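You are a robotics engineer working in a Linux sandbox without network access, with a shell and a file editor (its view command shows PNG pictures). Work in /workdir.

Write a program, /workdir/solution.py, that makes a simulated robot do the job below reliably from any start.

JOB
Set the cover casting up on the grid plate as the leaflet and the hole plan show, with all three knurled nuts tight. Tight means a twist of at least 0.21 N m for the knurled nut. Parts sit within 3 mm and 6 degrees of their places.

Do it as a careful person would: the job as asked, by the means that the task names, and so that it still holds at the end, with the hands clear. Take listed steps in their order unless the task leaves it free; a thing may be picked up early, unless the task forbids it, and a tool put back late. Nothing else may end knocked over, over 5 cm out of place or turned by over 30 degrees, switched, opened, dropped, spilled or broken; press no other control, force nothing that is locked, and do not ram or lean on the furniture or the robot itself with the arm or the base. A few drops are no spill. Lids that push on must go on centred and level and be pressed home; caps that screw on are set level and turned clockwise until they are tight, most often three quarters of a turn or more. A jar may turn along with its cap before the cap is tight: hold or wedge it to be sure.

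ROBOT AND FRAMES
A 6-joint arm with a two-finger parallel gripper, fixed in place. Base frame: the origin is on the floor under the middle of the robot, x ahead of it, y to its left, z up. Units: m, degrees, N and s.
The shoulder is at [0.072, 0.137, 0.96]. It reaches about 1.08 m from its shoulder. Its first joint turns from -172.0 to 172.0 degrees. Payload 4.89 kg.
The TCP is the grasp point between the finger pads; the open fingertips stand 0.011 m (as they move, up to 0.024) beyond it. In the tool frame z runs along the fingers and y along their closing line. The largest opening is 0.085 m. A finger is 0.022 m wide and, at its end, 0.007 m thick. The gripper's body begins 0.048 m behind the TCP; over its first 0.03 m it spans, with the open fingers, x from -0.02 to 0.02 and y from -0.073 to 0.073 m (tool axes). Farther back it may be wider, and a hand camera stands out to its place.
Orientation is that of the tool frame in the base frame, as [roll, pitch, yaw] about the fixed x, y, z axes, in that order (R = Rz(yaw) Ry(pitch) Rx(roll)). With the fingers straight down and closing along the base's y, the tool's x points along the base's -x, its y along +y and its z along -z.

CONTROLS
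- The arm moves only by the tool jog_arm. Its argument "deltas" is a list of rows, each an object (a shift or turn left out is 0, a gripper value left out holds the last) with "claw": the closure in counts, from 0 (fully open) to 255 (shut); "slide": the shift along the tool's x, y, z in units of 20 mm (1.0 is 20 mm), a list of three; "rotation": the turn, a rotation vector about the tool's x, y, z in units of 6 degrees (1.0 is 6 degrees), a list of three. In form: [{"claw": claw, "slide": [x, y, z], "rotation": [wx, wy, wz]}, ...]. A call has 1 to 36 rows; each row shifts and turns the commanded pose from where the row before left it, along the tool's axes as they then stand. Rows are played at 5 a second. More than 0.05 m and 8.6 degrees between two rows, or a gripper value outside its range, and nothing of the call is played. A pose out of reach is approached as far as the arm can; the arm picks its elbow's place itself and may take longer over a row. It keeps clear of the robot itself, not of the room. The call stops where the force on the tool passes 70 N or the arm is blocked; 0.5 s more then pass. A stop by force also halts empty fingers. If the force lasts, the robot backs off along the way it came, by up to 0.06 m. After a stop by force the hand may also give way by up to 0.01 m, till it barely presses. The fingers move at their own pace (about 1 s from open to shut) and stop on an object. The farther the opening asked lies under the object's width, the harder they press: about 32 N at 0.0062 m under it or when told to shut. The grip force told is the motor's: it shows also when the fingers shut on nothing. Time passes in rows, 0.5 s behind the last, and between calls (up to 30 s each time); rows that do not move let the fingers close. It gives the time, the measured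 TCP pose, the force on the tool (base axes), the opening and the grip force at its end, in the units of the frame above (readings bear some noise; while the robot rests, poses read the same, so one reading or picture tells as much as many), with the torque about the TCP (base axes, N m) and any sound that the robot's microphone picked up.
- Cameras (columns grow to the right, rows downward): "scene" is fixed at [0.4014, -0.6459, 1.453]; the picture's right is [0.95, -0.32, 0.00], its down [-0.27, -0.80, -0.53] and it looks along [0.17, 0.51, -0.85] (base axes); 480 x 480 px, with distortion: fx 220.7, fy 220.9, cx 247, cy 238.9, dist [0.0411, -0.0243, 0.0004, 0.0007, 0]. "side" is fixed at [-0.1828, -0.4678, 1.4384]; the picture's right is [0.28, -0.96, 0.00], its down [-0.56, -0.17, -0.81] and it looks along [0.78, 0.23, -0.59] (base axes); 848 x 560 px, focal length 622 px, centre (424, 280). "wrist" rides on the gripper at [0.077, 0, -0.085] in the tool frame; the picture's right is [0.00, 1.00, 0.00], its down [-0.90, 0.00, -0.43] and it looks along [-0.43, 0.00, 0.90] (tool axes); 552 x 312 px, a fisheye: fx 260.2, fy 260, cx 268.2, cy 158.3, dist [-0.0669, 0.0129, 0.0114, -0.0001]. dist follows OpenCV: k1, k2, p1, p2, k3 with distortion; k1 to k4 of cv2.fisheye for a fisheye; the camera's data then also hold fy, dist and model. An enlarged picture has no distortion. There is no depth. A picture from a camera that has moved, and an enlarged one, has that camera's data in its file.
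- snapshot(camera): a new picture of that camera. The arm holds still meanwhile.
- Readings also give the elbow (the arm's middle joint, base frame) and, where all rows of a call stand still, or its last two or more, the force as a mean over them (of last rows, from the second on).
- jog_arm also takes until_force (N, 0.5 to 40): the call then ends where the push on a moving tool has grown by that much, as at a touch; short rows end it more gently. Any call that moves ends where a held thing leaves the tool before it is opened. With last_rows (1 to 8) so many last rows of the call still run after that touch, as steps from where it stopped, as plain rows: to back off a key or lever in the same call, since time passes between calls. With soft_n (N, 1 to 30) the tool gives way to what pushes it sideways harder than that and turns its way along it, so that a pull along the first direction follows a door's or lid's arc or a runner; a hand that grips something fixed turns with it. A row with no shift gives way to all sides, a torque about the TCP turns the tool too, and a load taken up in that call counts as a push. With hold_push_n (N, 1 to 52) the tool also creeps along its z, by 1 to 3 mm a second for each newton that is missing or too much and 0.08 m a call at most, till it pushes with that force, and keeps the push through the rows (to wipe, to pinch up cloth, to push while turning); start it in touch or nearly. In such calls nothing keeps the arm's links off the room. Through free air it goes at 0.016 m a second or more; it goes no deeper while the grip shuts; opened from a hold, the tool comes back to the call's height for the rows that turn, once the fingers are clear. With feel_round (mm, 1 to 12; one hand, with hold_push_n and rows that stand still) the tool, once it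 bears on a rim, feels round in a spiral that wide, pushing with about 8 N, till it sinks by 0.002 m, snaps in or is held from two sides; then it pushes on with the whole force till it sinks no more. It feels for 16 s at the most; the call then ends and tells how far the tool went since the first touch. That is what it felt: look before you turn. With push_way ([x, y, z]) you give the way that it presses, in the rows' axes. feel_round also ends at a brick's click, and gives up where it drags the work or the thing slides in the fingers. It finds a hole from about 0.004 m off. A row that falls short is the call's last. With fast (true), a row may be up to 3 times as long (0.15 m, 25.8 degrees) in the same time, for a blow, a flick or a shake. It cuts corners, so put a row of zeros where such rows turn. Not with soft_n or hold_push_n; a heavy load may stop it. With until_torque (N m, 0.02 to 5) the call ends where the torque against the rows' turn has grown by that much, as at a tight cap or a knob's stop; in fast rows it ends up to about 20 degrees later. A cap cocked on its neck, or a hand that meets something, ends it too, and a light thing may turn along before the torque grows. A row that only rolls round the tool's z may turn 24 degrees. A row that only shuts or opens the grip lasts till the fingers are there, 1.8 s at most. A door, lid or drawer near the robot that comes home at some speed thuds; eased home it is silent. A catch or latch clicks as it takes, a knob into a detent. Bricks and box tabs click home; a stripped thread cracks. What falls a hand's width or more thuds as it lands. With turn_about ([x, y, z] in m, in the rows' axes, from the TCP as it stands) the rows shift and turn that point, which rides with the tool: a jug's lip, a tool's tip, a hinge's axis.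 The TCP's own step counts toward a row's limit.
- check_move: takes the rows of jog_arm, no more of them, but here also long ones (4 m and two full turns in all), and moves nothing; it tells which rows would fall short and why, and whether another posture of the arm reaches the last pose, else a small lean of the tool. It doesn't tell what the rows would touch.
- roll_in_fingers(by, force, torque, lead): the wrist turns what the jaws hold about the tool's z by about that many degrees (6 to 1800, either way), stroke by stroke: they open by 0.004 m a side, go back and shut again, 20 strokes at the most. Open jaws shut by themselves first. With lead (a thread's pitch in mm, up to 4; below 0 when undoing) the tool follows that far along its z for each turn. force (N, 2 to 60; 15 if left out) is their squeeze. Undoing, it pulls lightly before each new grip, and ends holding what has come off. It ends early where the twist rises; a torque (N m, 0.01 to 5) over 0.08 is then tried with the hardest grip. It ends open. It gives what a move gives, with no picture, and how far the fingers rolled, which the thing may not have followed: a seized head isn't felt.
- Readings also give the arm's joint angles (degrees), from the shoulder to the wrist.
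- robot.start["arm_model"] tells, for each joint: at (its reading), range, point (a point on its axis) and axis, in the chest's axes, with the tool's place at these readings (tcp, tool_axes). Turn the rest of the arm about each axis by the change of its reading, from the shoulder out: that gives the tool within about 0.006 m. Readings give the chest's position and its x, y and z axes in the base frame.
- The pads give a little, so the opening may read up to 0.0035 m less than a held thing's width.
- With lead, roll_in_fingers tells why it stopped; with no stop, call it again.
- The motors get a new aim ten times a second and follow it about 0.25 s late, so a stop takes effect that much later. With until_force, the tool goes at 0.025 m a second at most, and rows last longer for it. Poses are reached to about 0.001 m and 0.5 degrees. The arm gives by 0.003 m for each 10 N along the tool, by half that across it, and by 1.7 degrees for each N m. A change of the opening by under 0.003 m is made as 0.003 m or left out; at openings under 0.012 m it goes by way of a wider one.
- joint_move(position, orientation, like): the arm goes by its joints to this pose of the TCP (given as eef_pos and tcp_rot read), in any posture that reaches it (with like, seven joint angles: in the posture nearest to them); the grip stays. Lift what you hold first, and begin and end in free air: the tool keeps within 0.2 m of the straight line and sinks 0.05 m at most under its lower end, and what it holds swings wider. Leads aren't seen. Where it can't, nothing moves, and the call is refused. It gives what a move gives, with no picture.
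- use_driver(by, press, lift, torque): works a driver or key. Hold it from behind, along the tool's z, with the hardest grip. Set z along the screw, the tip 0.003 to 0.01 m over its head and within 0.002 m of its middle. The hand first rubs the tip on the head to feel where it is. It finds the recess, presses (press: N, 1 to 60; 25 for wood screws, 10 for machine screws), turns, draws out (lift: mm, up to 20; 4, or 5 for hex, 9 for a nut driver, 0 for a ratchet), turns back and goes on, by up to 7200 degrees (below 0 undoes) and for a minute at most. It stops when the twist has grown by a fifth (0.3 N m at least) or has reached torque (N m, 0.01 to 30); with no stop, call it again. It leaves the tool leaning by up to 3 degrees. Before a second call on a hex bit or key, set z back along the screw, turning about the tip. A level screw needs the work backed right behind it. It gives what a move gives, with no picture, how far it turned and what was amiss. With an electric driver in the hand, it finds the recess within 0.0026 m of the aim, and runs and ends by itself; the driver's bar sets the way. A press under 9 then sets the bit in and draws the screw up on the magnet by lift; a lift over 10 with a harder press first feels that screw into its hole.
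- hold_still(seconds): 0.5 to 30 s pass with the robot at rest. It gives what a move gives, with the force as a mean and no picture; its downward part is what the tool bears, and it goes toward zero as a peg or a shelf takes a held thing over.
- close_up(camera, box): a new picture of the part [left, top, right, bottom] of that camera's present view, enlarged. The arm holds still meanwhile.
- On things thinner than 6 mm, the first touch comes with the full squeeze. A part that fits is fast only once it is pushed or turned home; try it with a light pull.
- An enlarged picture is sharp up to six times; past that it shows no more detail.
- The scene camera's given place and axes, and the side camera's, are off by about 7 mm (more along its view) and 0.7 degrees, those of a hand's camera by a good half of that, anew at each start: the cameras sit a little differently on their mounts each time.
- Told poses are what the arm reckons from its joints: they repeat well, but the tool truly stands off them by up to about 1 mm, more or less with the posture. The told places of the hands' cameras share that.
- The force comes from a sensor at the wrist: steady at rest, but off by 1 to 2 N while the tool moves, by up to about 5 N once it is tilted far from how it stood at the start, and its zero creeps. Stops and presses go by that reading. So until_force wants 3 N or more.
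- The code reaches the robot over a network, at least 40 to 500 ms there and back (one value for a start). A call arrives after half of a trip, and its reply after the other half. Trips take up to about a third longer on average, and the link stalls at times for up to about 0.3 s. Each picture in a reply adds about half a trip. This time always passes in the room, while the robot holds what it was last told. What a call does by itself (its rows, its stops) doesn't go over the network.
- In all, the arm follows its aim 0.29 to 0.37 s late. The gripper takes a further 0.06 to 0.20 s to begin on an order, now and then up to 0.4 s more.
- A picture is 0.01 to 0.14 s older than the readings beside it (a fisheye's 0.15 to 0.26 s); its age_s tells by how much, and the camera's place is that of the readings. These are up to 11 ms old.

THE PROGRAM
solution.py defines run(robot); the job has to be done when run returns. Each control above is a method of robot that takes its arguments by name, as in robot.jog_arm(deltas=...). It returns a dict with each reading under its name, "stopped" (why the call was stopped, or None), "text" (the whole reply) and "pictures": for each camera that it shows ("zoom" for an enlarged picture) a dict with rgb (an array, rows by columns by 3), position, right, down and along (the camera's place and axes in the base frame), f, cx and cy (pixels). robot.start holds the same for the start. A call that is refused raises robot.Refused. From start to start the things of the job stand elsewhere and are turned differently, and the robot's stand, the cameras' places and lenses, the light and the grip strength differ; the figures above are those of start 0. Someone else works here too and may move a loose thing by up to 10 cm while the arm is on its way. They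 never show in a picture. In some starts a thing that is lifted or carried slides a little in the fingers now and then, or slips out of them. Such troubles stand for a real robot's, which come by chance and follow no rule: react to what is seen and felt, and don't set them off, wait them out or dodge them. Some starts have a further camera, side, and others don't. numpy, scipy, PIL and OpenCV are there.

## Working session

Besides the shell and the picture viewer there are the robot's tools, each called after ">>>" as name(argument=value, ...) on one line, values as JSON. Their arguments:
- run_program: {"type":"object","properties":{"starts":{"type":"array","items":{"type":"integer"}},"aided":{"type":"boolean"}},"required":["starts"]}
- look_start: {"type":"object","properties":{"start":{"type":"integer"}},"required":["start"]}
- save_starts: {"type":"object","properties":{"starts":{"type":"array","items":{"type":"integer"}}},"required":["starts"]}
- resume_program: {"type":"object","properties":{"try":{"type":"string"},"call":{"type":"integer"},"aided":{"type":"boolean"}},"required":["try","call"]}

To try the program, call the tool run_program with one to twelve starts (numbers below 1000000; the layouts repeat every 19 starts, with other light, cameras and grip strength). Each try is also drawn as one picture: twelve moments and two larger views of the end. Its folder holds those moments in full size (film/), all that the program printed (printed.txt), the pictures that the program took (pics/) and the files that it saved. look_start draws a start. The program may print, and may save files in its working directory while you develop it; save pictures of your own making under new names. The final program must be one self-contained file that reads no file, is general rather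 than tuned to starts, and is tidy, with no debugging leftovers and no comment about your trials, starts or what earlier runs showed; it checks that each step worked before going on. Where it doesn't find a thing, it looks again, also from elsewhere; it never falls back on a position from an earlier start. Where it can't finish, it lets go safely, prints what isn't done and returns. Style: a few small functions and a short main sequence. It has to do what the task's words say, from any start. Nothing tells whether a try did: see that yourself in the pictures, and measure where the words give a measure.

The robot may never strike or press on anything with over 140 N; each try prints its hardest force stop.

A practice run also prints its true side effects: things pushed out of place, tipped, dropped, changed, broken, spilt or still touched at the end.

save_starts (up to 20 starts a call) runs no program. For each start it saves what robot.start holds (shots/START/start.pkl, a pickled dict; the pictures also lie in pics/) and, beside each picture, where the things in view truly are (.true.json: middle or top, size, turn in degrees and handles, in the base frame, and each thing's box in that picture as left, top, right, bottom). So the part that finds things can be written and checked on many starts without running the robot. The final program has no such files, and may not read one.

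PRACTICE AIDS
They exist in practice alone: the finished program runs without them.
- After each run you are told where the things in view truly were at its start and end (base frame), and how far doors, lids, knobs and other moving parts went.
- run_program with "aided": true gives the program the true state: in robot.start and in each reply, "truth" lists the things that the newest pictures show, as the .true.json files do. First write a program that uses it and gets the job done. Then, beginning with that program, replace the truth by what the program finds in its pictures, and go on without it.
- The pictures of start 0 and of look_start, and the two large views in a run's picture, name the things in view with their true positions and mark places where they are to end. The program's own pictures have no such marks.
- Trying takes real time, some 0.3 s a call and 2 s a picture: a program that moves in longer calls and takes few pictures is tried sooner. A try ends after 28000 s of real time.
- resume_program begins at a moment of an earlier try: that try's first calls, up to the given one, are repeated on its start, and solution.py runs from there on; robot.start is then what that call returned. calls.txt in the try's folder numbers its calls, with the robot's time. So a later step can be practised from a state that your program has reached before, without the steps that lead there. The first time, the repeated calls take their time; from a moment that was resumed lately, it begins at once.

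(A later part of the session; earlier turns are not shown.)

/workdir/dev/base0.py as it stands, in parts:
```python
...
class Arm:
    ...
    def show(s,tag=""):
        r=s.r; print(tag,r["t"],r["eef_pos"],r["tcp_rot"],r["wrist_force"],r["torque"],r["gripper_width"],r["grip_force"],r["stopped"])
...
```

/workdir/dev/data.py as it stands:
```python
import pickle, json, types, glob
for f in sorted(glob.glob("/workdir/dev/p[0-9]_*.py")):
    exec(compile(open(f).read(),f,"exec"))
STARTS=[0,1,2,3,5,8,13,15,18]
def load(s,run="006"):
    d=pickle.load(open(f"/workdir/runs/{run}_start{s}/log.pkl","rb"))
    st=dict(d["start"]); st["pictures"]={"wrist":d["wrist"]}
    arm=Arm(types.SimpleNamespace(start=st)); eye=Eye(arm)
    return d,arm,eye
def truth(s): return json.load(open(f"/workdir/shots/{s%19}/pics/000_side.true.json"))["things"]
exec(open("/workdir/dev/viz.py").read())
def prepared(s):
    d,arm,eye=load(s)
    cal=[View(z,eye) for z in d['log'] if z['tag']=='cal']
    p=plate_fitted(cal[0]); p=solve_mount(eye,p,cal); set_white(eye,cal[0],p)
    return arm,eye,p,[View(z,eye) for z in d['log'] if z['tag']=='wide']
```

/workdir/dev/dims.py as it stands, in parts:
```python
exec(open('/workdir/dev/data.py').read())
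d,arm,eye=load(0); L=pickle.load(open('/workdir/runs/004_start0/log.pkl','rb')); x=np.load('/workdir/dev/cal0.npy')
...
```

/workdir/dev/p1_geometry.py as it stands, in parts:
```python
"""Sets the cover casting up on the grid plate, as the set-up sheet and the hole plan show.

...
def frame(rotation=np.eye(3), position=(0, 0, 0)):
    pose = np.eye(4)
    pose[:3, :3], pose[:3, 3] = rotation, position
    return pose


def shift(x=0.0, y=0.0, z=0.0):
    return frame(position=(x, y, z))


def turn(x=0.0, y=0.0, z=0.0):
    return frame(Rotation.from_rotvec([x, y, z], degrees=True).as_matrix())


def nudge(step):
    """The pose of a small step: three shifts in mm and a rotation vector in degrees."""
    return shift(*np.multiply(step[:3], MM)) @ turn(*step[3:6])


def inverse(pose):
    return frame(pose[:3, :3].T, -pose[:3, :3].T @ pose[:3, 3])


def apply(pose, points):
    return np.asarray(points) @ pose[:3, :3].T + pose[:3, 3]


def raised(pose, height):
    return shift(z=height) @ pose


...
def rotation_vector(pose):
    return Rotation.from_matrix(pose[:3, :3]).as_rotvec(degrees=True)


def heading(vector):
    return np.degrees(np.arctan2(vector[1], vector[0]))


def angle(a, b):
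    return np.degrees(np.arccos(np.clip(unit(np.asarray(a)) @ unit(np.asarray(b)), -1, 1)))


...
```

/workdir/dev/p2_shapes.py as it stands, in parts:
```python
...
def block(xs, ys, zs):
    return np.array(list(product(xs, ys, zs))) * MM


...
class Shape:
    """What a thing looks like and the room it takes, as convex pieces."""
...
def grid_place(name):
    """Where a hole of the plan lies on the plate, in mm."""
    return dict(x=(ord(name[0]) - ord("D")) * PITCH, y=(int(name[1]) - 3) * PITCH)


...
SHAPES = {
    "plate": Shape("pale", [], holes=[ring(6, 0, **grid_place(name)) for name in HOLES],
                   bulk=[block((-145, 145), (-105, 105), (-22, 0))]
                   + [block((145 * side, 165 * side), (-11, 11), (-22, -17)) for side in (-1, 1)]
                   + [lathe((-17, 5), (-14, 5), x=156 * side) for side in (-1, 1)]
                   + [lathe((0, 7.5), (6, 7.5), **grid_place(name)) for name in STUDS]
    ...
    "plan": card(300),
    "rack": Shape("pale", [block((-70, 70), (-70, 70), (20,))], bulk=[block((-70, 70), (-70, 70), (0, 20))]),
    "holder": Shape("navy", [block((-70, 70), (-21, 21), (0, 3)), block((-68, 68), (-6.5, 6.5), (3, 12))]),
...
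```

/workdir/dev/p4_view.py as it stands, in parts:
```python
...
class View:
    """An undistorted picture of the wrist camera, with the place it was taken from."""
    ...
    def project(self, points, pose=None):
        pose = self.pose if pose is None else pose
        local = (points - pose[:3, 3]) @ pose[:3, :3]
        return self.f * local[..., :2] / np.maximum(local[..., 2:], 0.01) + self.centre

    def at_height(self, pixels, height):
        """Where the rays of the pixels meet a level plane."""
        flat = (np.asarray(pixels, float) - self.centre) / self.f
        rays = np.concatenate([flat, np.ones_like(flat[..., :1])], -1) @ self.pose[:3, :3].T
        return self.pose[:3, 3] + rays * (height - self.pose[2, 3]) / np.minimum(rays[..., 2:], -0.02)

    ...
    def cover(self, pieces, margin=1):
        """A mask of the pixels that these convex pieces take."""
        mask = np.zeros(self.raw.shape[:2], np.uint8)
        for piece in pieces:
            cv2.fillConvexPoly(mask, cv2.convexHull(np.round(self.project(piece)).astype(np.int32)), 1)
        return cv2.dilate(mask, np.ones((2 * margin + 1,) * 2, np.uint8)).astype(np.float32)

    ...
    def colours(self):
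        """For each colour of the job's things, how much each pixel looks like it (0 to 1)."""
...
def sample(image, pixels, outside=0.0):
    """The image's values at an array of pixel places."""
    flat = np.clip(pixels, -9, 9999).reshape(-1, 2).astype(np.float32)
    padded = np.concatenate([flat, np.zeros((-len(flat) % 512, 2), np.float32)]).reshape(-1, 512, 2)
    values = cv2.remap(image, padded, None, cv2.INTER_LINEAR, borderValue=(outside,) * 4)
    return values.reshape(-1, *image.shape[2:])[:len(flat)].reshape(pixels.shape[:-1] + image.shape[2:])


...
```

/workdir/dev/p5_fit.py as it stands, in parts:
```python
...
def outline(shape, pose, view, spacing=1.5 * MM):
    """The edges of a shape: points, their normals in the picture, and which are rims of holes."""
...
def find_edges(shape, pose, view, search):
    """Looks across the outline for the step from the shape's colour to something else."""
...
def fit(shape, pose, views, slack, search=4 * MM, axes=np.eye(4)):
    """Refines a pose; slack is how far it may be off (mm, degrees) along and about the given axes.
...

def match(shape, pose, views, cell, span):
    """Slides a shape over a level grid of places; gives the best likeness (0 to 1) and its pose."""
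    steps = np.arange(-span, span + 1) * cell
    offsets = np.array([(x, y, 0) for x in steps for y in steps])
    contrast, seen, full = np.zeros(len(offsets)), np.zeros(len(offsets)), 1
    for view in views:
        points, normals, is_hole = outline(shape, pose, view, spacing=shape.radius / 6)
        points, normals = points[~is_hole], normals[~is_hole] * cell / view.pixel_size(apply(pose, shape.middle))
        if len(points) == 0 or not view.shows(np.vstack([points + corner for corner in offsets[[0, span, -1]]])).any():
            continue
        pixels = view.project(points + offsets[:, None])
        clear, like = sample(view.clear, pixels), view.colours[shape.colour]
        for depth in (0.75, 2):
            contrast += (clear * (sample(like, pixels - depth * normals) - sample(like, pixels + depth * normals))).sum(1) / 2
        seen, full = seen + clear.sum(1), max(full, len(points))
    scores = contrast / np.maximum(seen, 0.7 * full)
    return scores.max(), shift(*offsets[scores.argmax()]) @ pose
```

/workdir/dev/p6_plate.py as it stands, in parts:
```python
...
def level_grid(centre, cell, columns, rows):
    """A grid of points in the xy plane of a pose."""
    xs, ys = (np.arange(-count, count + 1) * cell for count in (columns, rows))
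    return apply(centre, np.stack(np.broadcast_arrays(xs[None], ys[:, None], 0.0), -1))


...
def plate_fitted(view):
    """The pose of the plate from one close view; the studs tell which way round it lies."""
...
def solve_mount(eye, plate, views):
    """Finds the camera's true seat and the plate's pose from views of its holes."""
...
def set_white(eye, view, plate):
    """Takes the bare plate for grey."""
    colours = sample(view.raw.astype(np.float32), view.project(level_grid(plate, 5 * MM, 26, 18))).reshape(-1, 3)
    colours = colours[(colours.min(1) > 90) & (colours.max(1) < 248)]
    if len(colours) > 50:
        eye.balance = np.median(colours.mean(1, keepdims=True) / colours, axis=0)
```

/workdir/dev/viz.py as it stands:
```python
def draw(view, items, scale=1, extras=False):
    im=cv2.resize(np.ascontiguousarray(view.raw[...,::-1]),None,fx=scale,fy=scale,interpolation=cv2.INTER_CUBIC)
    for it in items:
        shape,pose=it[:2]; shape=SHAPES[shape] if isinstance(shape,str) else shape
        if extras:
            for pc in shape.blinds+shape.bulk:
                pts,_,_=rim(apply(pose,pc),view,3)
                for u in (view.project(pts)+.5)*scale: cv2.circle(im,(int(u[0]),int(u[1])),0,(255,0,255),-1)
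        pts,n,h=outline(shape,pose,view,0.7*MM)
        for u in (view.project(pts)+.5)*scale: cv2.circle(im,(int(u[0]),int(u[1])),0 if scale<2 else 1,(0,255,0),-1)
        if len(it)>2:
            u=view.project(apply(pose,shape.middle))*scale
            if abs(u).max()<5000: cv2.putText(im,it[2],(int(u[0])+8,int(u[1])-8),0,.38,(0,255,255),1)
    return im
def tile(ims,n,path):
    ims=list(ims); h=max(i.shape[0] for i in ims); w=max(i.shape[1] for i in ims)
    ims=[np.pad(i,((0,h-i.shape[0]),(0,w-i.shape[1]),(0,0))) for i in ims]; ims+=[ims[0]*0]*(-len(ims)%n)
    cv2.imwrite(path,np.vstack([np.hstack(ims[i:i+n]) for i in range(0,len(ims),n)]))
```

```bash
cd /workdir/dev; cat > p7_bench.py <<'EOF'


# ---------------------------------------------------------------- what stands on the bench

FURNITURE = {"sheet": 1, "plan": 1, "rack": 1, "holder": 1}
PARTS = {"casting": 1, "washer": 3, "clamp": 3, "nut": 3, "heel": 3, "dowel": 2, "ball": 1, "button": 3}
CARDS = ("sheet", "plan")
PEGS = ("button", "dowel", "heel", "ball")


@dataclass(eq=False)
class Thing:
    kind: str
    pose: np.ndarray
    loose: bool = False

    @property
    def shape(self):
        return SHAPES[self.kind]

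    @property
    def middle(self):
        return apply(self.pose, self.shape.middle)

    @property
    def solids(self):
        return [apply(self.pose, piece) for piece in self.shape.pieces + self.shape.blinds + self.shape.bulk]


def rest_attitudes(kind):
    """The ways in which a thing may lie on a level face."""
    if kind in PEGS:
        return [np.eye(4)] + [turn(z=yaw) @ turn(y=90) for yaw in range(0, 360, 20)]
    yaws = {"sheet": range(-40, 41, 5), "plan": range(-40, 41, 5), "rack": range(0, 90, 10), "casting": range(0, 90, 10),
            "holder": range(0, 180, 10), "clamp": range(0, 180, 10)}
    return [turn(z=yaw) for yaw in yaws.get(kind, [0])]


class Bench:
    """The things that have been found, and the search for the others."""

    def __init__(self, plate):
        self.plate, self.height = plate, plate[2, 3] - PLATE_HEIGHT
        self.things = [Thing("plate", plate)]

    def support(self, point):
        """The height of what carries a thing at this point."""
        tops = {"plate": ((0.145, 0.105), PLATE_HEIGHT), "rack": ((0.07, 0.07), 20 * MM), "holder": ((0.068, 0.007), 12 * MM)}
        for thing in self.things:
            if thing.kind in tops and (abs(apply(inverse(thing.pose), point)[:2]) < tops[thing.kind][0]).all():
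                return self.height + tops[thing.kind][1]
        return self.height

    def resting(self, kind, attitude, point):
        """The pose of a thing that rests with its middle over the point."""
        shape, turned = SHAPES[kind], frame(self.plate[:3, :3]) @ attitude
        floor = self.support(point) if kind in PARTS else self.height
        return shift(*(point - apply(turned, shape.middle))[:2], floor - apply(turned, shape.corners)[:, 2].min()) @ turned

    def unexplained(self, view, colour):
        """How much each pixel has that colour, though no known thing accounts for it."""
        known = [thing for thing in self.things if thing.shape.colour == colour or thing.kind in CARDS]
        return view.colours[colour] * (1 - view.cover([solid for thing in known for solid in thing.solids]))

    def mosaic(self, views, images, height):
        """The images laid over each other on a level plane, and that plane's points."""
        grid = level_grid(raised(self.plate, height - PLATE_HEIGHT), 2 * MM, 320, 150)
        total, seen = 0, 0
        for view, image in zip(views, images):
            pixels = view.project(grid)
            total, seen = total + sample(image * view.clear, pixels), seen + sample(view.clear, pixels)
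        return total / np.maximum(seen, 1), grid

    def seeds(self, kind, views, images):
        """Places on the bench where the images show a patch that may be such a thing."""
        if kind in CARDS:
            return apply(self.plate, [(x, 0.28, 0) for x in (-0.3, -0.1, 0.1, 0.3)])
        shape = SHAPES[kind]
        wood, _ = self.mosaic(views, [view.colours["wood"] for view in views], 0)
        bench = cv2.fillConvexPoly(np.zeros(wood.shape, np.uint8), cv2.convexHull(
            cv2.findNonZero(cv2.erode(np.uint8(wood > 0.6), np.ones((9, 9))))), 1)
        likeness, grid = self.mosaic(views, images, 15 * MM)
        size = np.ptp(shape.corners, axis=0)[:2].min() / (2 * MM)
        likeness = cv2.GaussianBlur(likeness, None, size / 3.5) * bench
        peaks = (likeness == cv2.dilate(likeness, np.ones((7, 7)))) & (likeness > 0.2)
        return grid[peaks][np.argsort(-likeness[peaks])[:12]]

    def candidate(self, kind, seed, views, images):
        """The best pose of such a thing near the seed, and its score."""
        shape = SHAPES[kind]
        cell = np.clip(shape.radius / 25, 2 * MM, 10 * MM)
        span = {"sheet": 10, "plan": 10, "clamp": 16, "holder": 16}.get(kind, 6)
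        score, pose = max((match(shape, self.resting(kind, attitude, seed), views, images, cell, span)
                           for attitude in rest_attitudes(kind)), key=lambda result: result[0])
        return score, pose

    def settle(self, kind, pose, views, search=4 * MM):
        """Fits a roughly known pose to the views; the holes tell which way round a thing lies."""
        shape = SHAPES[kind]
        lying = abs(pose[2, 2]) < 0.7
        slack = (5, 5, 3 if kind in PEGS else 0.3, *[4 if lying else 0.1] * 2, 8 if len(rest_attitudes(kind)) > 1 else 0.1)
        if kind in CARDS:
            slack, search = (20, 20, 0.1, 0.1, 0.1, 5), 12 * MM
        middle = shift(*shape.middle[:2])
        ways = {"casting": (0, 90, 180, 270), "clamp": (0, 180)}.get(kind, [0])
        return max((fit(shape, pose @ middle @ turn(z=way) @ inverse(middle), views, slack, search) for way in ways),
                   key=lambda result: result[1])

    def find(self, kind, count, views):
        """Adds up to that many things of a kind that the views show."""
        colour = SHAPES[kind].colour
        images = [self.unexplained(view, colour) for view in views]
        found = [self.candidate(kind, seed, views, images) for seed in self.seeds(kind, views, images)]
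        for _ in range(count):
            found = [match(SHAPES[kind], pose, views, images, np.clip(SHAPES[kind].radius / 25, 2 * MM, 10 * MM), 1) for _, pose in found]
            score, pose = max(found, key=lambda result: result[0], default=(0, None))
            if score < 0.25:
                return
            pose, quality = self.settle(kind, pose, views)
            self.things.append(Thing(kind, pose, kind in PARTS))
            self.things[-1].info = (score, quality, sorted([round(s, 2) for s, _ in found])[::-1][:5])
            images = [self.unexplained(view, colour) for view in views]
EOF
python3 - <<'EOF'
import re
p='/workdir/dev/p5_fit.py'; s=open(p).read()
s=s.replace('def match(shape, pose, views, cell, span):','def match(shape, pose, views, images, cell, span):')
s=s.replace('''    for view in views:
        points, normals, is_hole = outline(shape, pose, view, spacing=shape.radius / 6)''','''    for view, like in zip(views, images):
        points, normals, is_hole = outline(shape, pose, view, spacing=shape.radius / 6)''')
s=s.replace('clear, like = sample(view.clear, pixels), view.colours[shape.colour]','clear = sample(view.clear, pixels)')
open(p,'w').write(s)
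EOF
cat > t_survey.py <<'EOF'
import sys,time
exec(open("/workdir/dev/data.py").read())
NAMES={"rest button":"button","bullet dowel":"dowel","heel post":"heel","probe ball post":"ball","cover casting":"casting","strap clamp":"clamp","thick washer":"washer"}
for s in [int(a) for a in sys.argv[1:]] or STARTS:
    arm,eye,plate,views=prepared(s); b=Bench(plate); t0=time.time(); tt=[]
    for k,n in {**FURNITURE,**PARTS}.items():
        t=time.time(); b.find(k,n,views); tt.append(round(time.time()-t,1))
    print("start",s,"time",tt,len(b.things))
    tr=truth(s)
    for th in b.things[1:]:
        c=[(np.linalg.norm(np.array(t['centre'])-th.middle),t) for t in tr if NAMES.get(t['name'])==th.kind]
        e=min(c,key=lambda x:x[0]) if c else None
        err=np.round((th.middle-e[1]['centre'])*1000,1) if e else ''
        bad=e is not None and (e[0]>0.003)
        if bad or th.info[0]<0.5 or th.info[1]<0.5 or len(sys.argv)>1:
            print("  ",th.kind,np.round(apply(inverse(plate),th.middle)*1000),"tilt",round(angle(th.pose[:3,2],UP)),e[1]['tilt'] if e else '',"err",err,"score %.2f q %.2f"%th.info[:2],[float(x) for x in th.info[2]])
    tile([draw(v,[(t.kind,t.pose) for t in b.things],1,False) for v in views],3,f"/workdir/v/s{s}.png")
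EOF
python3 t_survey.py 0
```

```text
start 0 time [2.5, 1.9, 0.6, 2.6, 0.9, 0.8, 6.2, 0.6, 1.8, 0.9, 0.5, 3.3] 24
   sheet [160. 257. 108.] tilt 0  err  score 0.76 q 0.92 [0.76, 0.76, 0.63, 0.6]
   plan [-239.  292.  109.] tilt 0  err  score 0.84 q 0.88 [0.84, 0.69, 0.2, 0.08]
   rack [-289.  -39.  -13.] tilt 0  err  score 0.54 q 0.60 [0.54, 0.37]
   holder [ 345. -101.  -16.] tilt 0  err  score 0.53 q 0.94 [0.53, 0.5, 0.44, 0.36, 0.36]
   casting [470.  54.  -6.] tilt 0 0 err [-0.4 -0.5  1. ] score 0.81 q 1.00 [0.81, 0.18]
   washer [345. -51.  -7.] tilt 0 0 err [-1.5 -1.   1.2] score 0.91 q 1.00 [0.91, 0.89, 0.8, 0.57, 0.39]
   washer [ 345. -151.   -7.] tilt 0 0 err [-1.4 -1.5  1.2] score 0.89 q 1.00 [0.89, 0.8, 0.57, 0.39, 0.39]
   washer [ 345. -101.   -7.] tilt 0 0 err [-0.6 -0.9  1.2] score 0.80 q 0.97 [0.8, 0.57, 0.39, 0.39, 0.37]
   clamp [355.  73. -16.] tilt 0 0 err [-0.7 -1.1  0.9] score 0.77 q 0.95 [0.77, 0.76, 0.76, 0.74, 0.74]
   clamp [ 175. -133.  -16.] tilt 0 0 err [-0.7 -0.9  0.8] score 0.74 q 0.96 [0.74, 0.74, 0.7, 0.68, 0.56]
   clamp [288. -15. -16.] tilt 0 0 err [-0.9 -0.5  0.6] score 0.70 q 0.98 [0.7, 0.68, 0.56, 0.23, 0.18]
   nut [ 431. -117.  -13.] tilt 0  err  score 0.82 q 0.89 [0.82, 0.78, 0.78, 0.35, 0.28]
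   nut [193.   2. -13.] tilt 0  err  score 0.78 q 0.78 [0.78, 0.78, 0.35, 0.28, 0.0]
   nut [ 247. -170.  -13.] tilt 0  err  score 0.78 q 0.79 [0.78, 0.35, 0.28, 0.0, 0.0]
   heel [-258. -179.    2.] tilt 0 0 err [-0.9 -2.   0.5] score 0.74 q 0.87 [0.74, 0.71, 0.7, 0.28, 0.17]
   heel [-243.  127.    2.] tilt 0 0 err [-0.5 -1.4  0.5] score 0.71 q 1.00 [0.71, 0.7, 0.28, 0.17, 0.0]
   heel [-331.  141.    2.] tilt 0 0 err [-0.7 -1.1  0.5] score 0.70 q 0.97 [0.7, 0.28, 0.17, 0.0, 0.0]
   dowel [-453.   65.    0.] tilt 0 0 err [-0.6 -1.  -0.3] score 0.90 q 0.99 [0.9, 0.86]
   dowel [-176. -141.    1.] tilt 0 0 err [-1.5 -2.1  1.1] score 0.86 q 0.92 [0.86, 0.0]
   ball [-189.  -66.    4.] tilt 0 0 err [-0.3 -1.3  0.5] score 0.58 q 0.75 [0.58]
   button [-438.   -9.   -7.] tilt 0 0 err [-0.1 -1.1 -0.9] score 0.66 q 0.99 [0.66, 0.63, 0.48, 0.43, 0.38]
   button [  62. -160.   -5.] tilt 0 0 err [-1.  -1.6  2.1] score 0.63 q 0.89 [0.63, 0.48, 0.43, 0.38, 0.38]
   button [473.  58.  -7.] tilt 0 0 err [-1.367e+02 -4.463e+02  1.000e-01] score 0.48 q 0.54 [0.48, 0.43, 0.38, 0.38, 0.38]
```

View /workdir/v/s0.png

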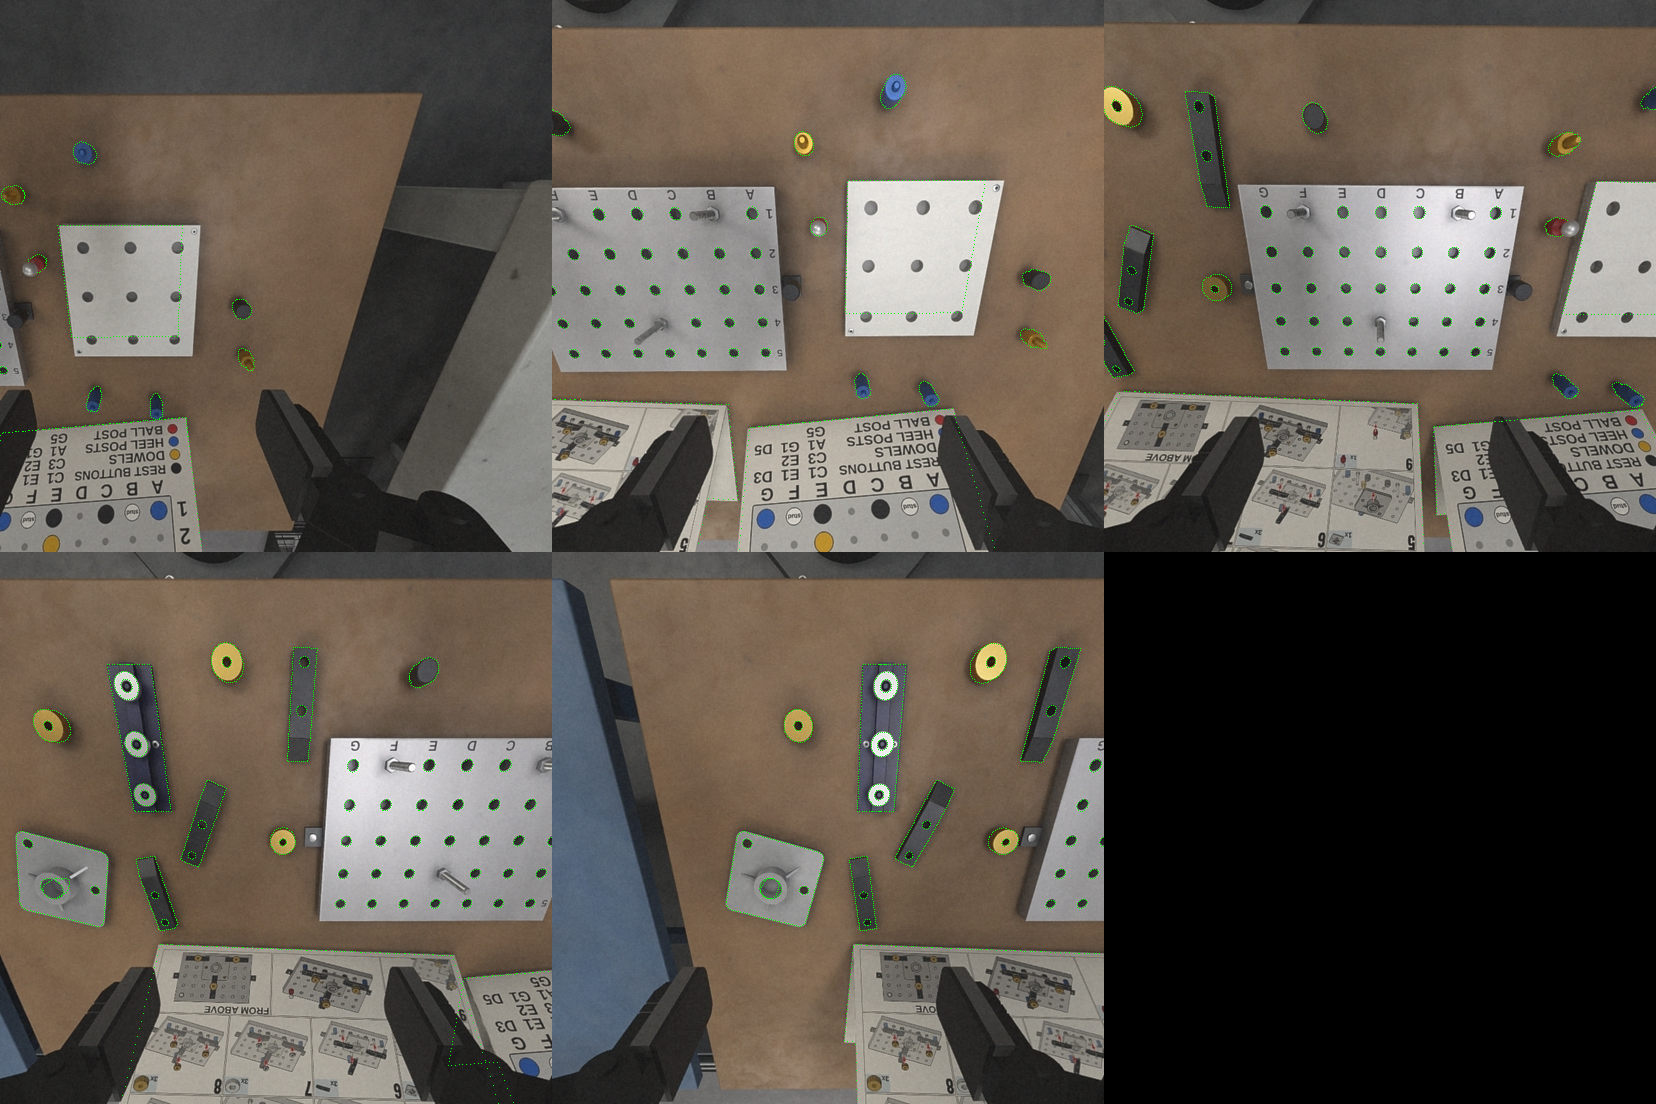

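```bash
cd /workdir/dev; cat > t_dims2.py <<'EOF'
exec(open("/workdir/dev/data.py").read())
for s in [0,1,2,13,18]:
    arm,eye,plate,views=prepared(s); b=Bench(plate)
    for k in CARDS: b.find(k,1,views)
    best=[]
    for hx in (80,):
        SHAPES["rack"]=Shape("pale", [block((-hx, hx), (-hx, hx), (20,))], bulk=[block((-hx, hx), (-hx, hx), (0, 20))])
        b.find("rack",1,views); r=b.things[-1]
        pose,q=fit(r.shape,r.pose,views,(5,5,10,.1,.1,3),6*MM)
        # free dims
        ed=[find_edges(r.shape,pose,v,3*MM) for v in views]
        def res(p):
            out=[]
            for e in ed:
                pts=e.points*[p[4],p[5],1]
                out.append(((e.view.project(apply(pose@nudge([p[0],p[1],p[2],0,0,p[3]]),pts))-e.pixels)*e.normals).sum(1))
            return np.concatenate(out)
        p=least_squares(res,[0,0,0,0,1,1],loss="cauchy",f_scale=.5,x_scale=[1,1,1,1,.01,.01]).x
        print(s,"rack",q,np.round(p[4:]*hx,1),"top above table",round((pose[2,3]-b.height)*1000+20+p[2],1),heading((inverse(plate)@pose)[:3,0]),np.round(apply(inverse(plate),pose[:3,3])*1000))
    sh=Shape("pale",[block((-145,145),(-105,105),(0,))])
    ed=[find_edges(sh,plate,v,8*MM) for v in views]
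    for ax,sg in ((0,1),(0,-1),(1,1),(1,-1)):
        vals=[]
        for e in ed:
            if len(e.points)==0: continue
            m=e.points[:,ax]*sg>(0.1449,0.1049)[ax]
            if m.sum()>5: vals.append(round(float(np.median(apply(inverse(plate),e.view.at_height(e.pixels[m],plate[2,3]))[:,ax]))*1000,1))
        print("   plate edge",ax,sg,vals)
EOF
python3 t_dims2.py; cat base0.py | head -50; cat dims.py
```

```text
0 rack 0.7453580901856764 [ 80.1 -29.2] top above table 16.9 -0.04943197872140057 [-300.  -19.  -25.]
   plate edge 0 1 [145.5, 145.4, 145.2]
   plate edge 0 -1 [-145.4, -144.8, -144.8]
   plate edge 1 1 [105.9, 105.1, 104.2, 104.0]
   plate edge 1 -1 [-104.5, -104.9, -105.5]
1 rack 0.7626666666666667 [80.1 80.3] top above table 17.9 -0.024297130804089535 [-300.  -30.  -25.]
   plate edge 0 1 [144.9, 144.8, 144.4]
   plate edge 0 -1 [-145.8, -145.3, -145.5]
   plate edge 1 1 [104.9, 104.9, 104.9, 105.5, 105.4]
   plate edge 1 -1 [-105.4, -105.4, -105.2]
2 rack 0.7340425531914894 [80.1 80.4] top above table 17.8 0.013845230401166607 [-300.  -19.  -24.]
   plate edge 0 1 [145.4, 145.3, 145.4]
   plate edge 0 -1 [-144.7, -145.1, -144.9]
   plate edge 1 1 [107.8, 106.5, 105.1, 103.9, 102.5]
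   plate edge 1 -1 [-104.0, -105.2, -106.3]
13 rack 0.752 [80.  80.1] top above table 17.7 -0.016389235606344366 [-300.  -30.  -24.]
   plate edge 0 1 [144.7, 145.1, 145.3, 144.9]
   plate edge 0 -1 [-145.4, -145.3, -145.2]
   plate edge 1 1 [104.7, 104.6, 104.7, 104.6, 104.7]
   plate edge 1 -1 [-105.4, -105.4, -105.4]
18 rack 0.7493333333333333 [80.1 80.6] top above table 17.6 -0.002661897655257098 [-300.  -19.  -24.]
   plate edge 0 1 [145.2, 145.2, 145.3]
   plate edge 0 -1 [-145.3, -145.1, -145.2]
   plate edge 1 1 [106.2, 105.6, 105.3, 105.1, 104.6]
   plate edge 1 -1 [-104.7, -105.0, -105.3]
import numpy as np, cv2, pickle, json
from scipy.spatial.transform import Rotation as Rot

def rot(v): return Rot.from_rotvec(v).as_matrix()
def down(yaw, lean=0, side=0):
    return Rot.from_euler("xyz",[180,0,180+yaw],degrees=True).as_matrix()@rot(np.radians([0,lean,0]))@rot(np.radians([side,0,0]))
class Arm:
    def __init__(s, robot):
        s.robot=robot; s.r=robot.start; s.w=robot.start["pictures"]["wrist"]; s.log=[]
    @property
    def p(s): return np.array(s.r["eef_pos"])
    @property
    def R(s): return Rot.from_euler("xyz", s.r["tcp_rot"], degrees=True).as_matrix()
    def rows(s,p1,R1,step=0.045,turn=8.0,claw=None):
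        p0,R0=s.p,s.R; p1=np.array(p1,float)
        w = Rot.from_matrix(R0.T @ R1).as_rotvec()
        n = int(max(1, np.ceil(np.linalg.norm(p1-p0)/step), np.ceil(np.degrees(np.linalg.norm(w))/turn)))
        rows=[]; R=R0
        for i in range(n):
            rows.append({"slide": list(R.T@(p1-p0)/n/0.02), "rotation": list(np.degrees(w)/n/6)})
            R = R@rot(w/n)
        if claw is not None: rows[0]["claw"]=claw
        return rows
    def go(s,p,R=None,settle=2,step=0.045,claw=None,**kw):
        R=s.R if R is None else R
        s.r=s.robot.jog_arm(deltas=s.rows(p,R,step,claw=claw)+[{"slide":[0,0,0]}]*settle,**kw)
        return s.r
    def claw(s,c):
        s.r=s.robot.jog_arm(deltas=[{"claw":c}]); return s.r
    def show(s,tag=""):
        r=s.r; print(tag,r["t"],r["eef_pos"],r["tcp_rot"],r["wrist_force"],r["torque"],r["gripper_width"],r["grip_force"],r["stopped"])
    def zoom(s,box,tag,cam="wrist"):
        z=s.robot.close_up(camera=cam,box=[int(b) for b in box])["pictures"]["zoom"]
        z["tag"]=tag; z["r"]={k:v for k,v in s.r.items() if k not in("pictures","text")}
        s.log.append(z); return z
    def at(s,point,radius,tag):
        d=np.array(point)-(s.p+s.R@[0.077,0,-0.085]); d=s.R.T@d
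        c=np.array([d[1],-.903*d[0]-.43*d[2],-.43*d[0]+.903*d[2]])
        th=np.arctan2(np.hypot(c[0],c[1]),c[2]); u=c[:2]/np.hypot(c[0],c[1])*260*th*(1-.067*th*th)+[268.2,158.3]
        h=260*radius/np.linalg.norm(d)
        return s.zoom([max(0,u[0]-h),max(0,u[1]-h),min(552,u[0]+h),min(312,u[1]+h)],tag)
    def aim(s,point,dist,R,**kw):
        """camera axis through point"""
        return s.go(np.array(point)-dist*R@[-.43,0,.903]-R@[0.077,0,-0.085],R,**kw)
    def save(s): pickle.dump(s.log,open("log.pkl","wb"))
exec(open('/workdir/dev/data.py').read())
d,arm,eye=load(0); L=pickle.load(open('/workdir/runs/004_start0/log.pkl','rb')); x=np.load('/workdir/dev/cal0.npy')
eye.correction=frame(Rotation.from_rotvec(x[9:]).as_matrix(),x[6:9])
T={"casting":[0.417,-0.587,.74,29],"clamp":[0.493,-0.246,0.74,-48],"washer":[0.361,-0.353,0.752,0],"nut":[0.4145,-0.2735,0.74,0],"button":[0.554,-0.146,0.74,0],"heel":[0.766,0.095,0.74,0],"dowel":[0.736,0.01,0.74,0],"ball":[0.797,-0.034,0.74,0]}
def mk(kind,v):
    S=lambda v: lathe((0,v[0]-1),(1.5,v[0]),(12,v[0]))
    if kind=="button": return Shape("dark",[S(v),lathe((v[1],v[2]),(31,v[2]),(32,v[2]-1))])
    if kind=="heel": return Shape("blue",[S(v),lathe((v[1],v[2]),(v[3],v[2])),lathe((42,v[4]),(v[5],v[4]),(48,2))])
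    if kind=="dowel": return Shape("brass",[S(v),lathe((v[1],v[2]),(v[3],v[2])),lathe((25,v[4]),(v[5],v[4]),(47,2.3))])
    if kind=="ball": return Shape("red",[S(v),lathe((v[1],v[2]),(v[3],v[2]),(v[4],3.5)),lathe((28,v[5]),(38,v[5]))],extras=[BALL])
    if kind=="nut": return Shape("brass",[lathe((0,v[0]),(v[1],v[0])),lathe((v[1],v[2]),(v[3],v[2]))],holes=[ring(v[4],v[3])])
    if kind=="washer": return Shape("pale",[ring(v[1],7)],holes=[ring(v[0],7)])
    if kind=="clamp": return Shape("dark",[np.vstack([block((v[0],v[1]),(-11,11),(0,12)),block((v[0]+98,),(-11,11),(0,v[2]))])],holes=[ring(v[3],12),ring(v[4],12,x=v[5])])
    if kind=="casting": return Shape("pale",[np.vstack([lathe((v[1],v[0]),x=a*(53-v[0]),y=b*(53-v[0])) for a,b in product((-1,1),repeat=2)])],holes=[ring(v[2],v[1],v[3],v[4]),ring(v[2],v[1],v[5],v[6]),ring(v[7],32,v[8],v[9])])
V={"button":[5.4,12,10],"heel":[5.4,12,9,42,3.5,45.5],"dowel":[5.4,12,9,29,5,40],"ball":[5.4,12,9,26,30,3.5],"nut":[10,4,14,18,4.2],"washer":[5.2,11.5],"clamp":[-50,28,5,4.6,4.6,-40],"casting":[9,10,5.3,-40,40,40,0,11,0,0]}
ims=[]
for kind,t in T.items():
    vs=[View(z,eye) for z in L if z['tag']==kind]; v=np.array(V[kind],float)
    best=max((fit(mk(kind,v),shift(*t[:3])@turn(z=t[3]+a),vs,[3,3,.01,.01,.01,5]) for a in ((0,90,180,270) if kind=="casting" else (0,180) if kind=="clamp" else (0,))),key=lambda r:r[1]); pose=best[0]
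    def cost(v,pose):
        es=[find_edges(mk(kind,v),pose,w,1.2*MM) for w in vs]; m=np.concatenate([e.misses(pose) for e in es]); n=sum(e.sought for e in es)
        return (np.minimum(abs(m),5).sum()+5*(n-len(m)))/n
    for st in (2,1,1,.5,.5,.25,.1):
        for i in range(len(v)):
            c=[(cost(v+k*st*np.eye(len(v))[i],pose)+1e-3*abs(k),k) for k in (-1,0,1)]; v[i]+=min(c)[1]*st
        pose,q=fit(mk(kind,v),pose,vs,[3,3,.01,.01,.01,5],1.5*MM)
    print(kind,v.round(2),pose[:3,3].round(4),round(heading(pose[:3,0]),1),round(q,2))
    ims.append(draw(vs[1],[(mk(kind,v),pose)],extras=True)[40:520,60:500])
tile(ims,4,'/workdir/v/a.png')
```

```bash
cd /workdir/dev; python3 - <<'EOF'
p='/workdir/dev/p2_shapes.py'; s=open(p).read()
s=s.replace('''    "rack": Shape("pale", [block((-70, 70), (-70, 70), (20,))], bulk=[block((-70, 70), (-70, 70), (0, 20))]),''','''    "rack": Shape("pale", [block((-80, 80), (-80, 80), (18,))], bulk=[block((-80, 80), (-80, 80), (0, 18))]),''')
open(p,'w').write(s)
p='/workdir/dev/data.py'; s=open(p).read()
s=s.replace('''    p=plate_fitted(cal[0]); p=solve_mount(eye,p,cal); set_white(eye,cal[0],p)
    return arm,eye,p,[View(z,eye) for z in d['log'] if z['tag']=='wide']''','''    wide=[View(z,eye) for z in d['log'] if z['tag']=='wide']
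    p=plate_fitted(cal[0]); p=solve_mount(eye,p,cal); p=solve_mount(eye,p,cal+wide[1:4]); set_white(eye,cal[0],p)
    eye.cal=cal
    return arm,eye,p,wide''')
open(p,'w').write(s)
EOF
cat > t_dims3.py <<'EOF'
exec(open("/workdir/dev/data.py").read())
for s in STARTS:
    arm,eye,plate,views=prepared(s); print(s,plate[:3,3].round(4),round(heading(plate[:3,0]),2),(eye.correction[:3,3]*1000).round(1),rotation_vector(eye.correction).round(2))
arm,eye,plate,views=prepared(1)
ims=[draw(v,[("plate",plate)],1.5,True) for v in (eye.cal[1],eye.cal[2])]
d,arm,eye=load(0); L=pickle.load(open('/workdir/runs/004_start0/log.pkl','rb')); x=np.load('/workdir/dev/cal0.npy')
eye.correction=frame(Rotation.from_rotvec(x[9:]).as_matrix(),x[6:9])
vs=[View(z,eye) for z in L if z['tag']=="casting"]
pose,q=max((fit(SHAPES["casting"],shift(0.417,-0.587,.74)@turn(z=29+a),vs,[3,3,.01,.01,.01,5]) for a in (0,90,180,270)),key=lambda r:r[1])
ribs=[apply(turn(z=a),np.vstack([block((18,),(-2,2),(10,28)),block((42,),(-2,2),(10,))])) for a in (60,180,300)]
sh=Shape("pale",SHAPES["casting"].pieces,bulk=SHAPES["casting"].bulk+ribs,holes=SHAPES["casting"].holes)
print(len(vs))
ims+=[draw(v,[(sh,pose)],1.5,True) for v in vs[:2]]
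tile(ims,2,"/workdir/v/a.png")
EOF
python3 t_dims3.py
```

```text
0 [ 0.71   -0.2164  0.7626] -135.08 [ 1.2 -0.7 -2.6] [-0.34  0.08  0.26]
1 [ 0.6042 -0.3218  0.7622] -134.9 [ 2.6  0.9 -0.2] [-0.1  -0.02  0.04]
2 [ 0.6036 -0.3215  0.763 ] -135.0 [ 2.1  1.4 -0.2] [ 0.29  0.01 -0.04]
3 [ 0.6411 -0.3557  0.7625] -134.84 [ 5.1 -0.7 11.1] [-0.12  0.07 -0.65]
5 [ 0.5699 -0.2876  0.7626] -135.02 [ 1.4  2.3 -7.7] [0.24 0.05 0.18]
8 [ 0.6408 -0.2161  0.7632] -135.02 [-5.7 -1.3  3.5] [ 0.41 -0.17  0.22]
13 [ 0.7555 -0.0992  0.7626] -90.03 [ 1.  -2.7 -5.2] [-0.2  -0.19 -0.26]
15 [ 0.6762 -0.3916  0.762 ] -134.94 [-2.2  0.4 -1. ] [ 0.07 -0.12 -0.01]
18 [ 0.6055 -0.3916  0.7628] -134.94 [-0.7  3.5  1.2] [-0.01 -0.1  -0.3 ]
2
```

View /workdir/v/a.png

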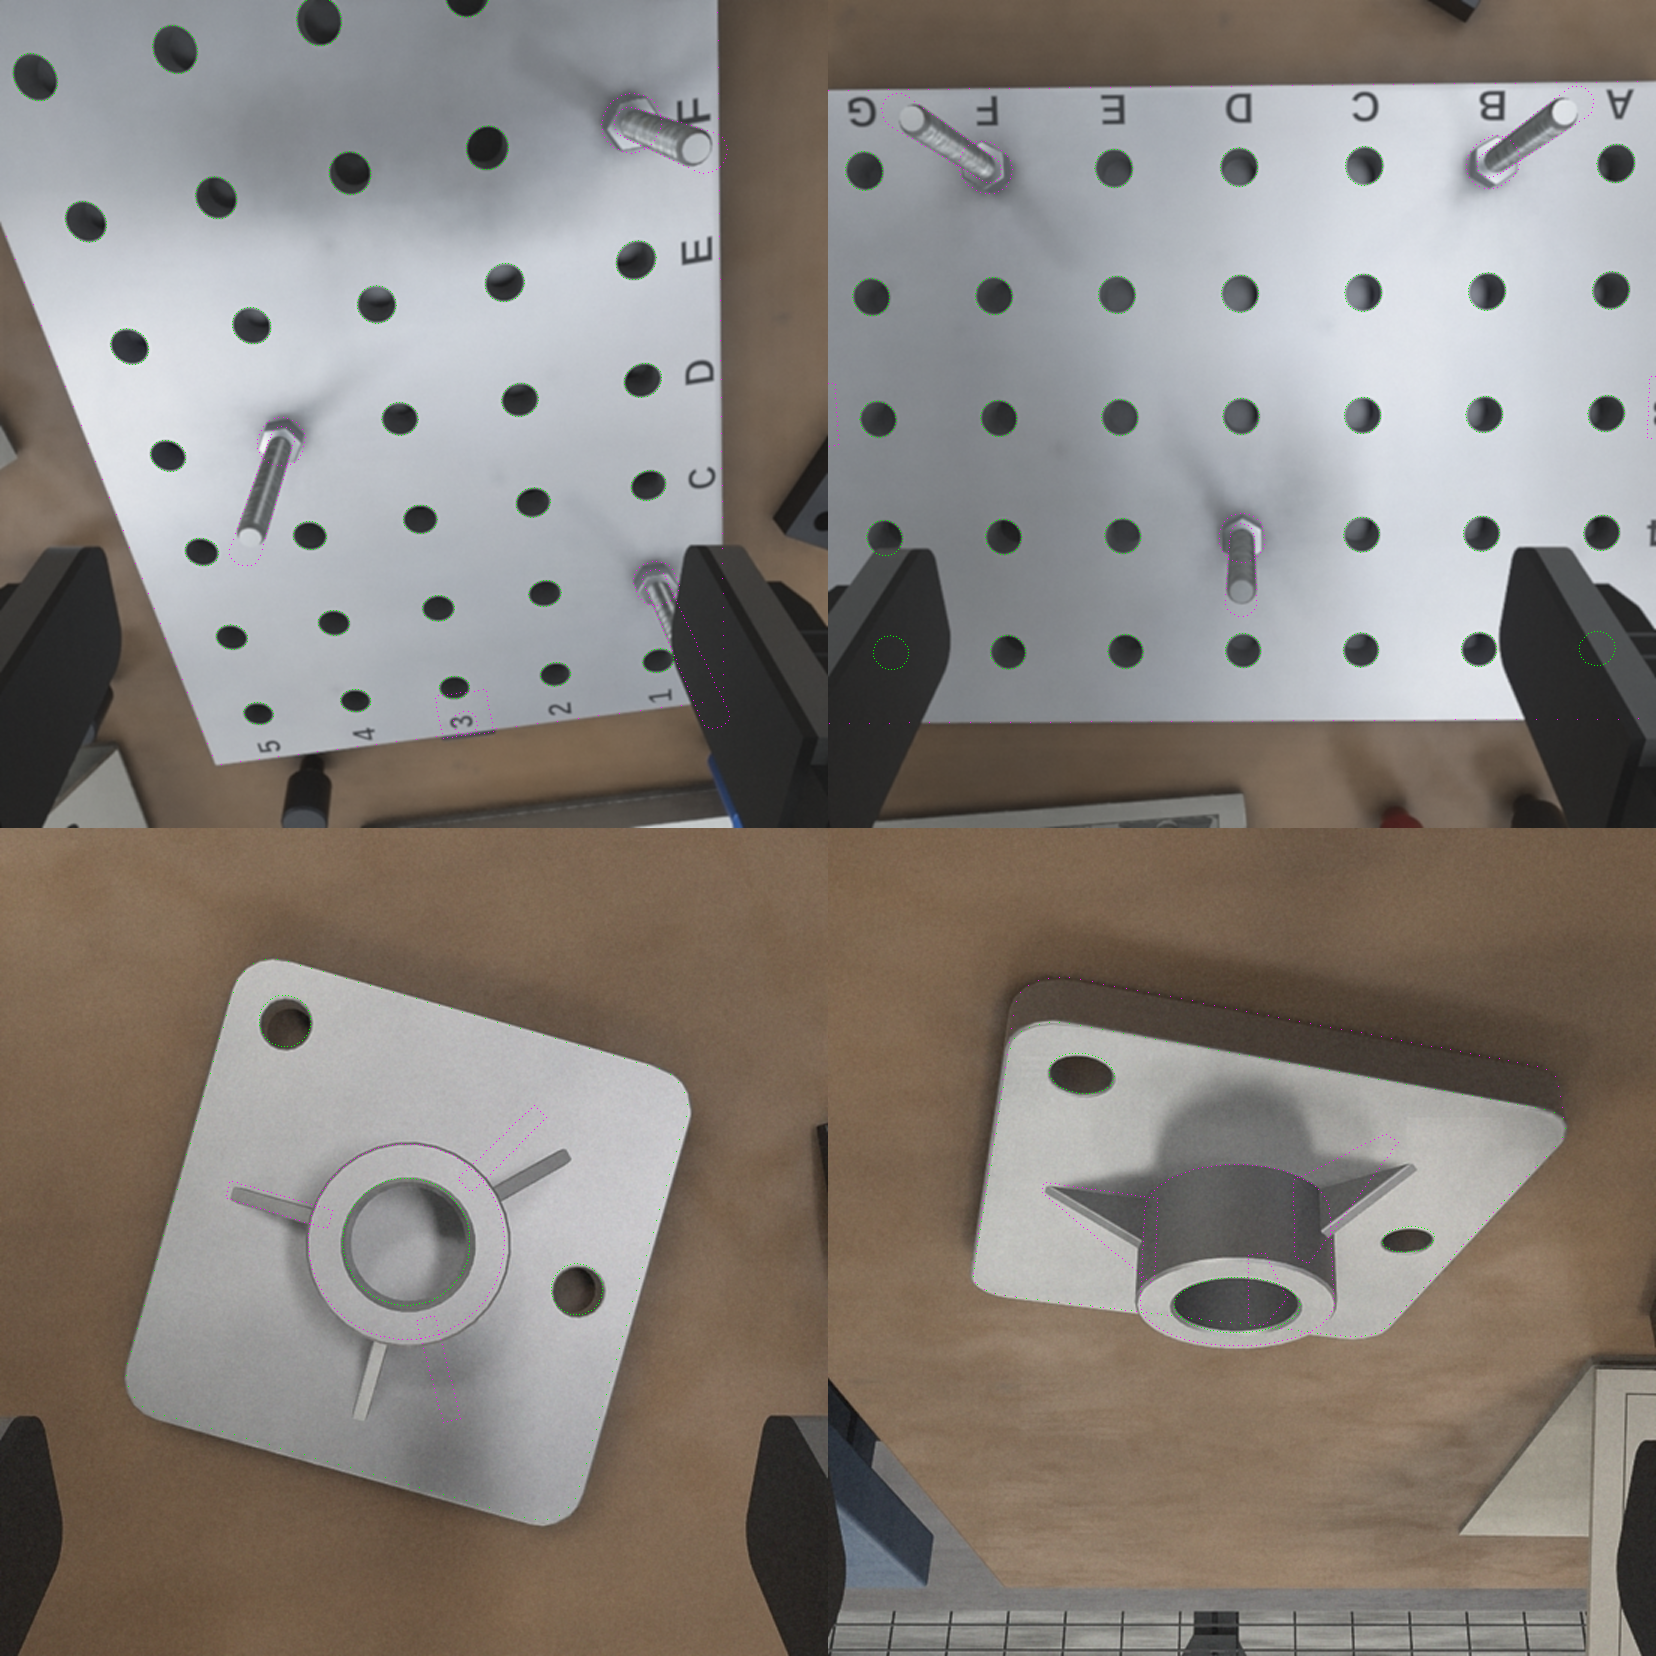

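```bash
cd /workdir/dev; cat > t_dims4.py <<'EOF'
exec(open("/workdir/dev/data.py").read())
arm,eye,plate,views=prepared(1)
for v,pts in ((eye.cal[2],{"F1":(912-828,118),"B1":(1564-828,112),"D4":(1241-828,590)}),(eye.cal[1],{"F1":(692,149),"D4":(249,537)})):
    for n,p in pts.items():
        g=grid_place(n); zs=np.arange(40,80,.25)
        e=[np.linalg.norm(v.project(apply(plate,np.array([g['x'],g['y'],z])*MM))-(np.array(p)/1.5-.5)) for z in zs]
        print(n,zs[np.argmin(e)],round(min(e),2))
ims=[]
for s in (1,2,8):
  arm,eye,plate,views=prepared(s)
  for v,x in ((views[1],-.156),(views[2],-.156),(views[2],.156),(views[3],.156)):
    im=draw(v,[("plate",plate)],5,True); c=(v.project(apply(plate,[x,0,-.017]))*5).astype(int)
    ims.append(im[max(c[1]-150,0):c[1]+150,max(c[0]-150,0):c[0]+150])
tile(ims,4,"/workdir/v/a.png")
EOF
python3 t_dims4.py
```

```text
F1 59.0 0.9
B1 58.75 0.28
D4 57.25 0.15
F1 56.5 1.1
D4 58.75 0.84
```

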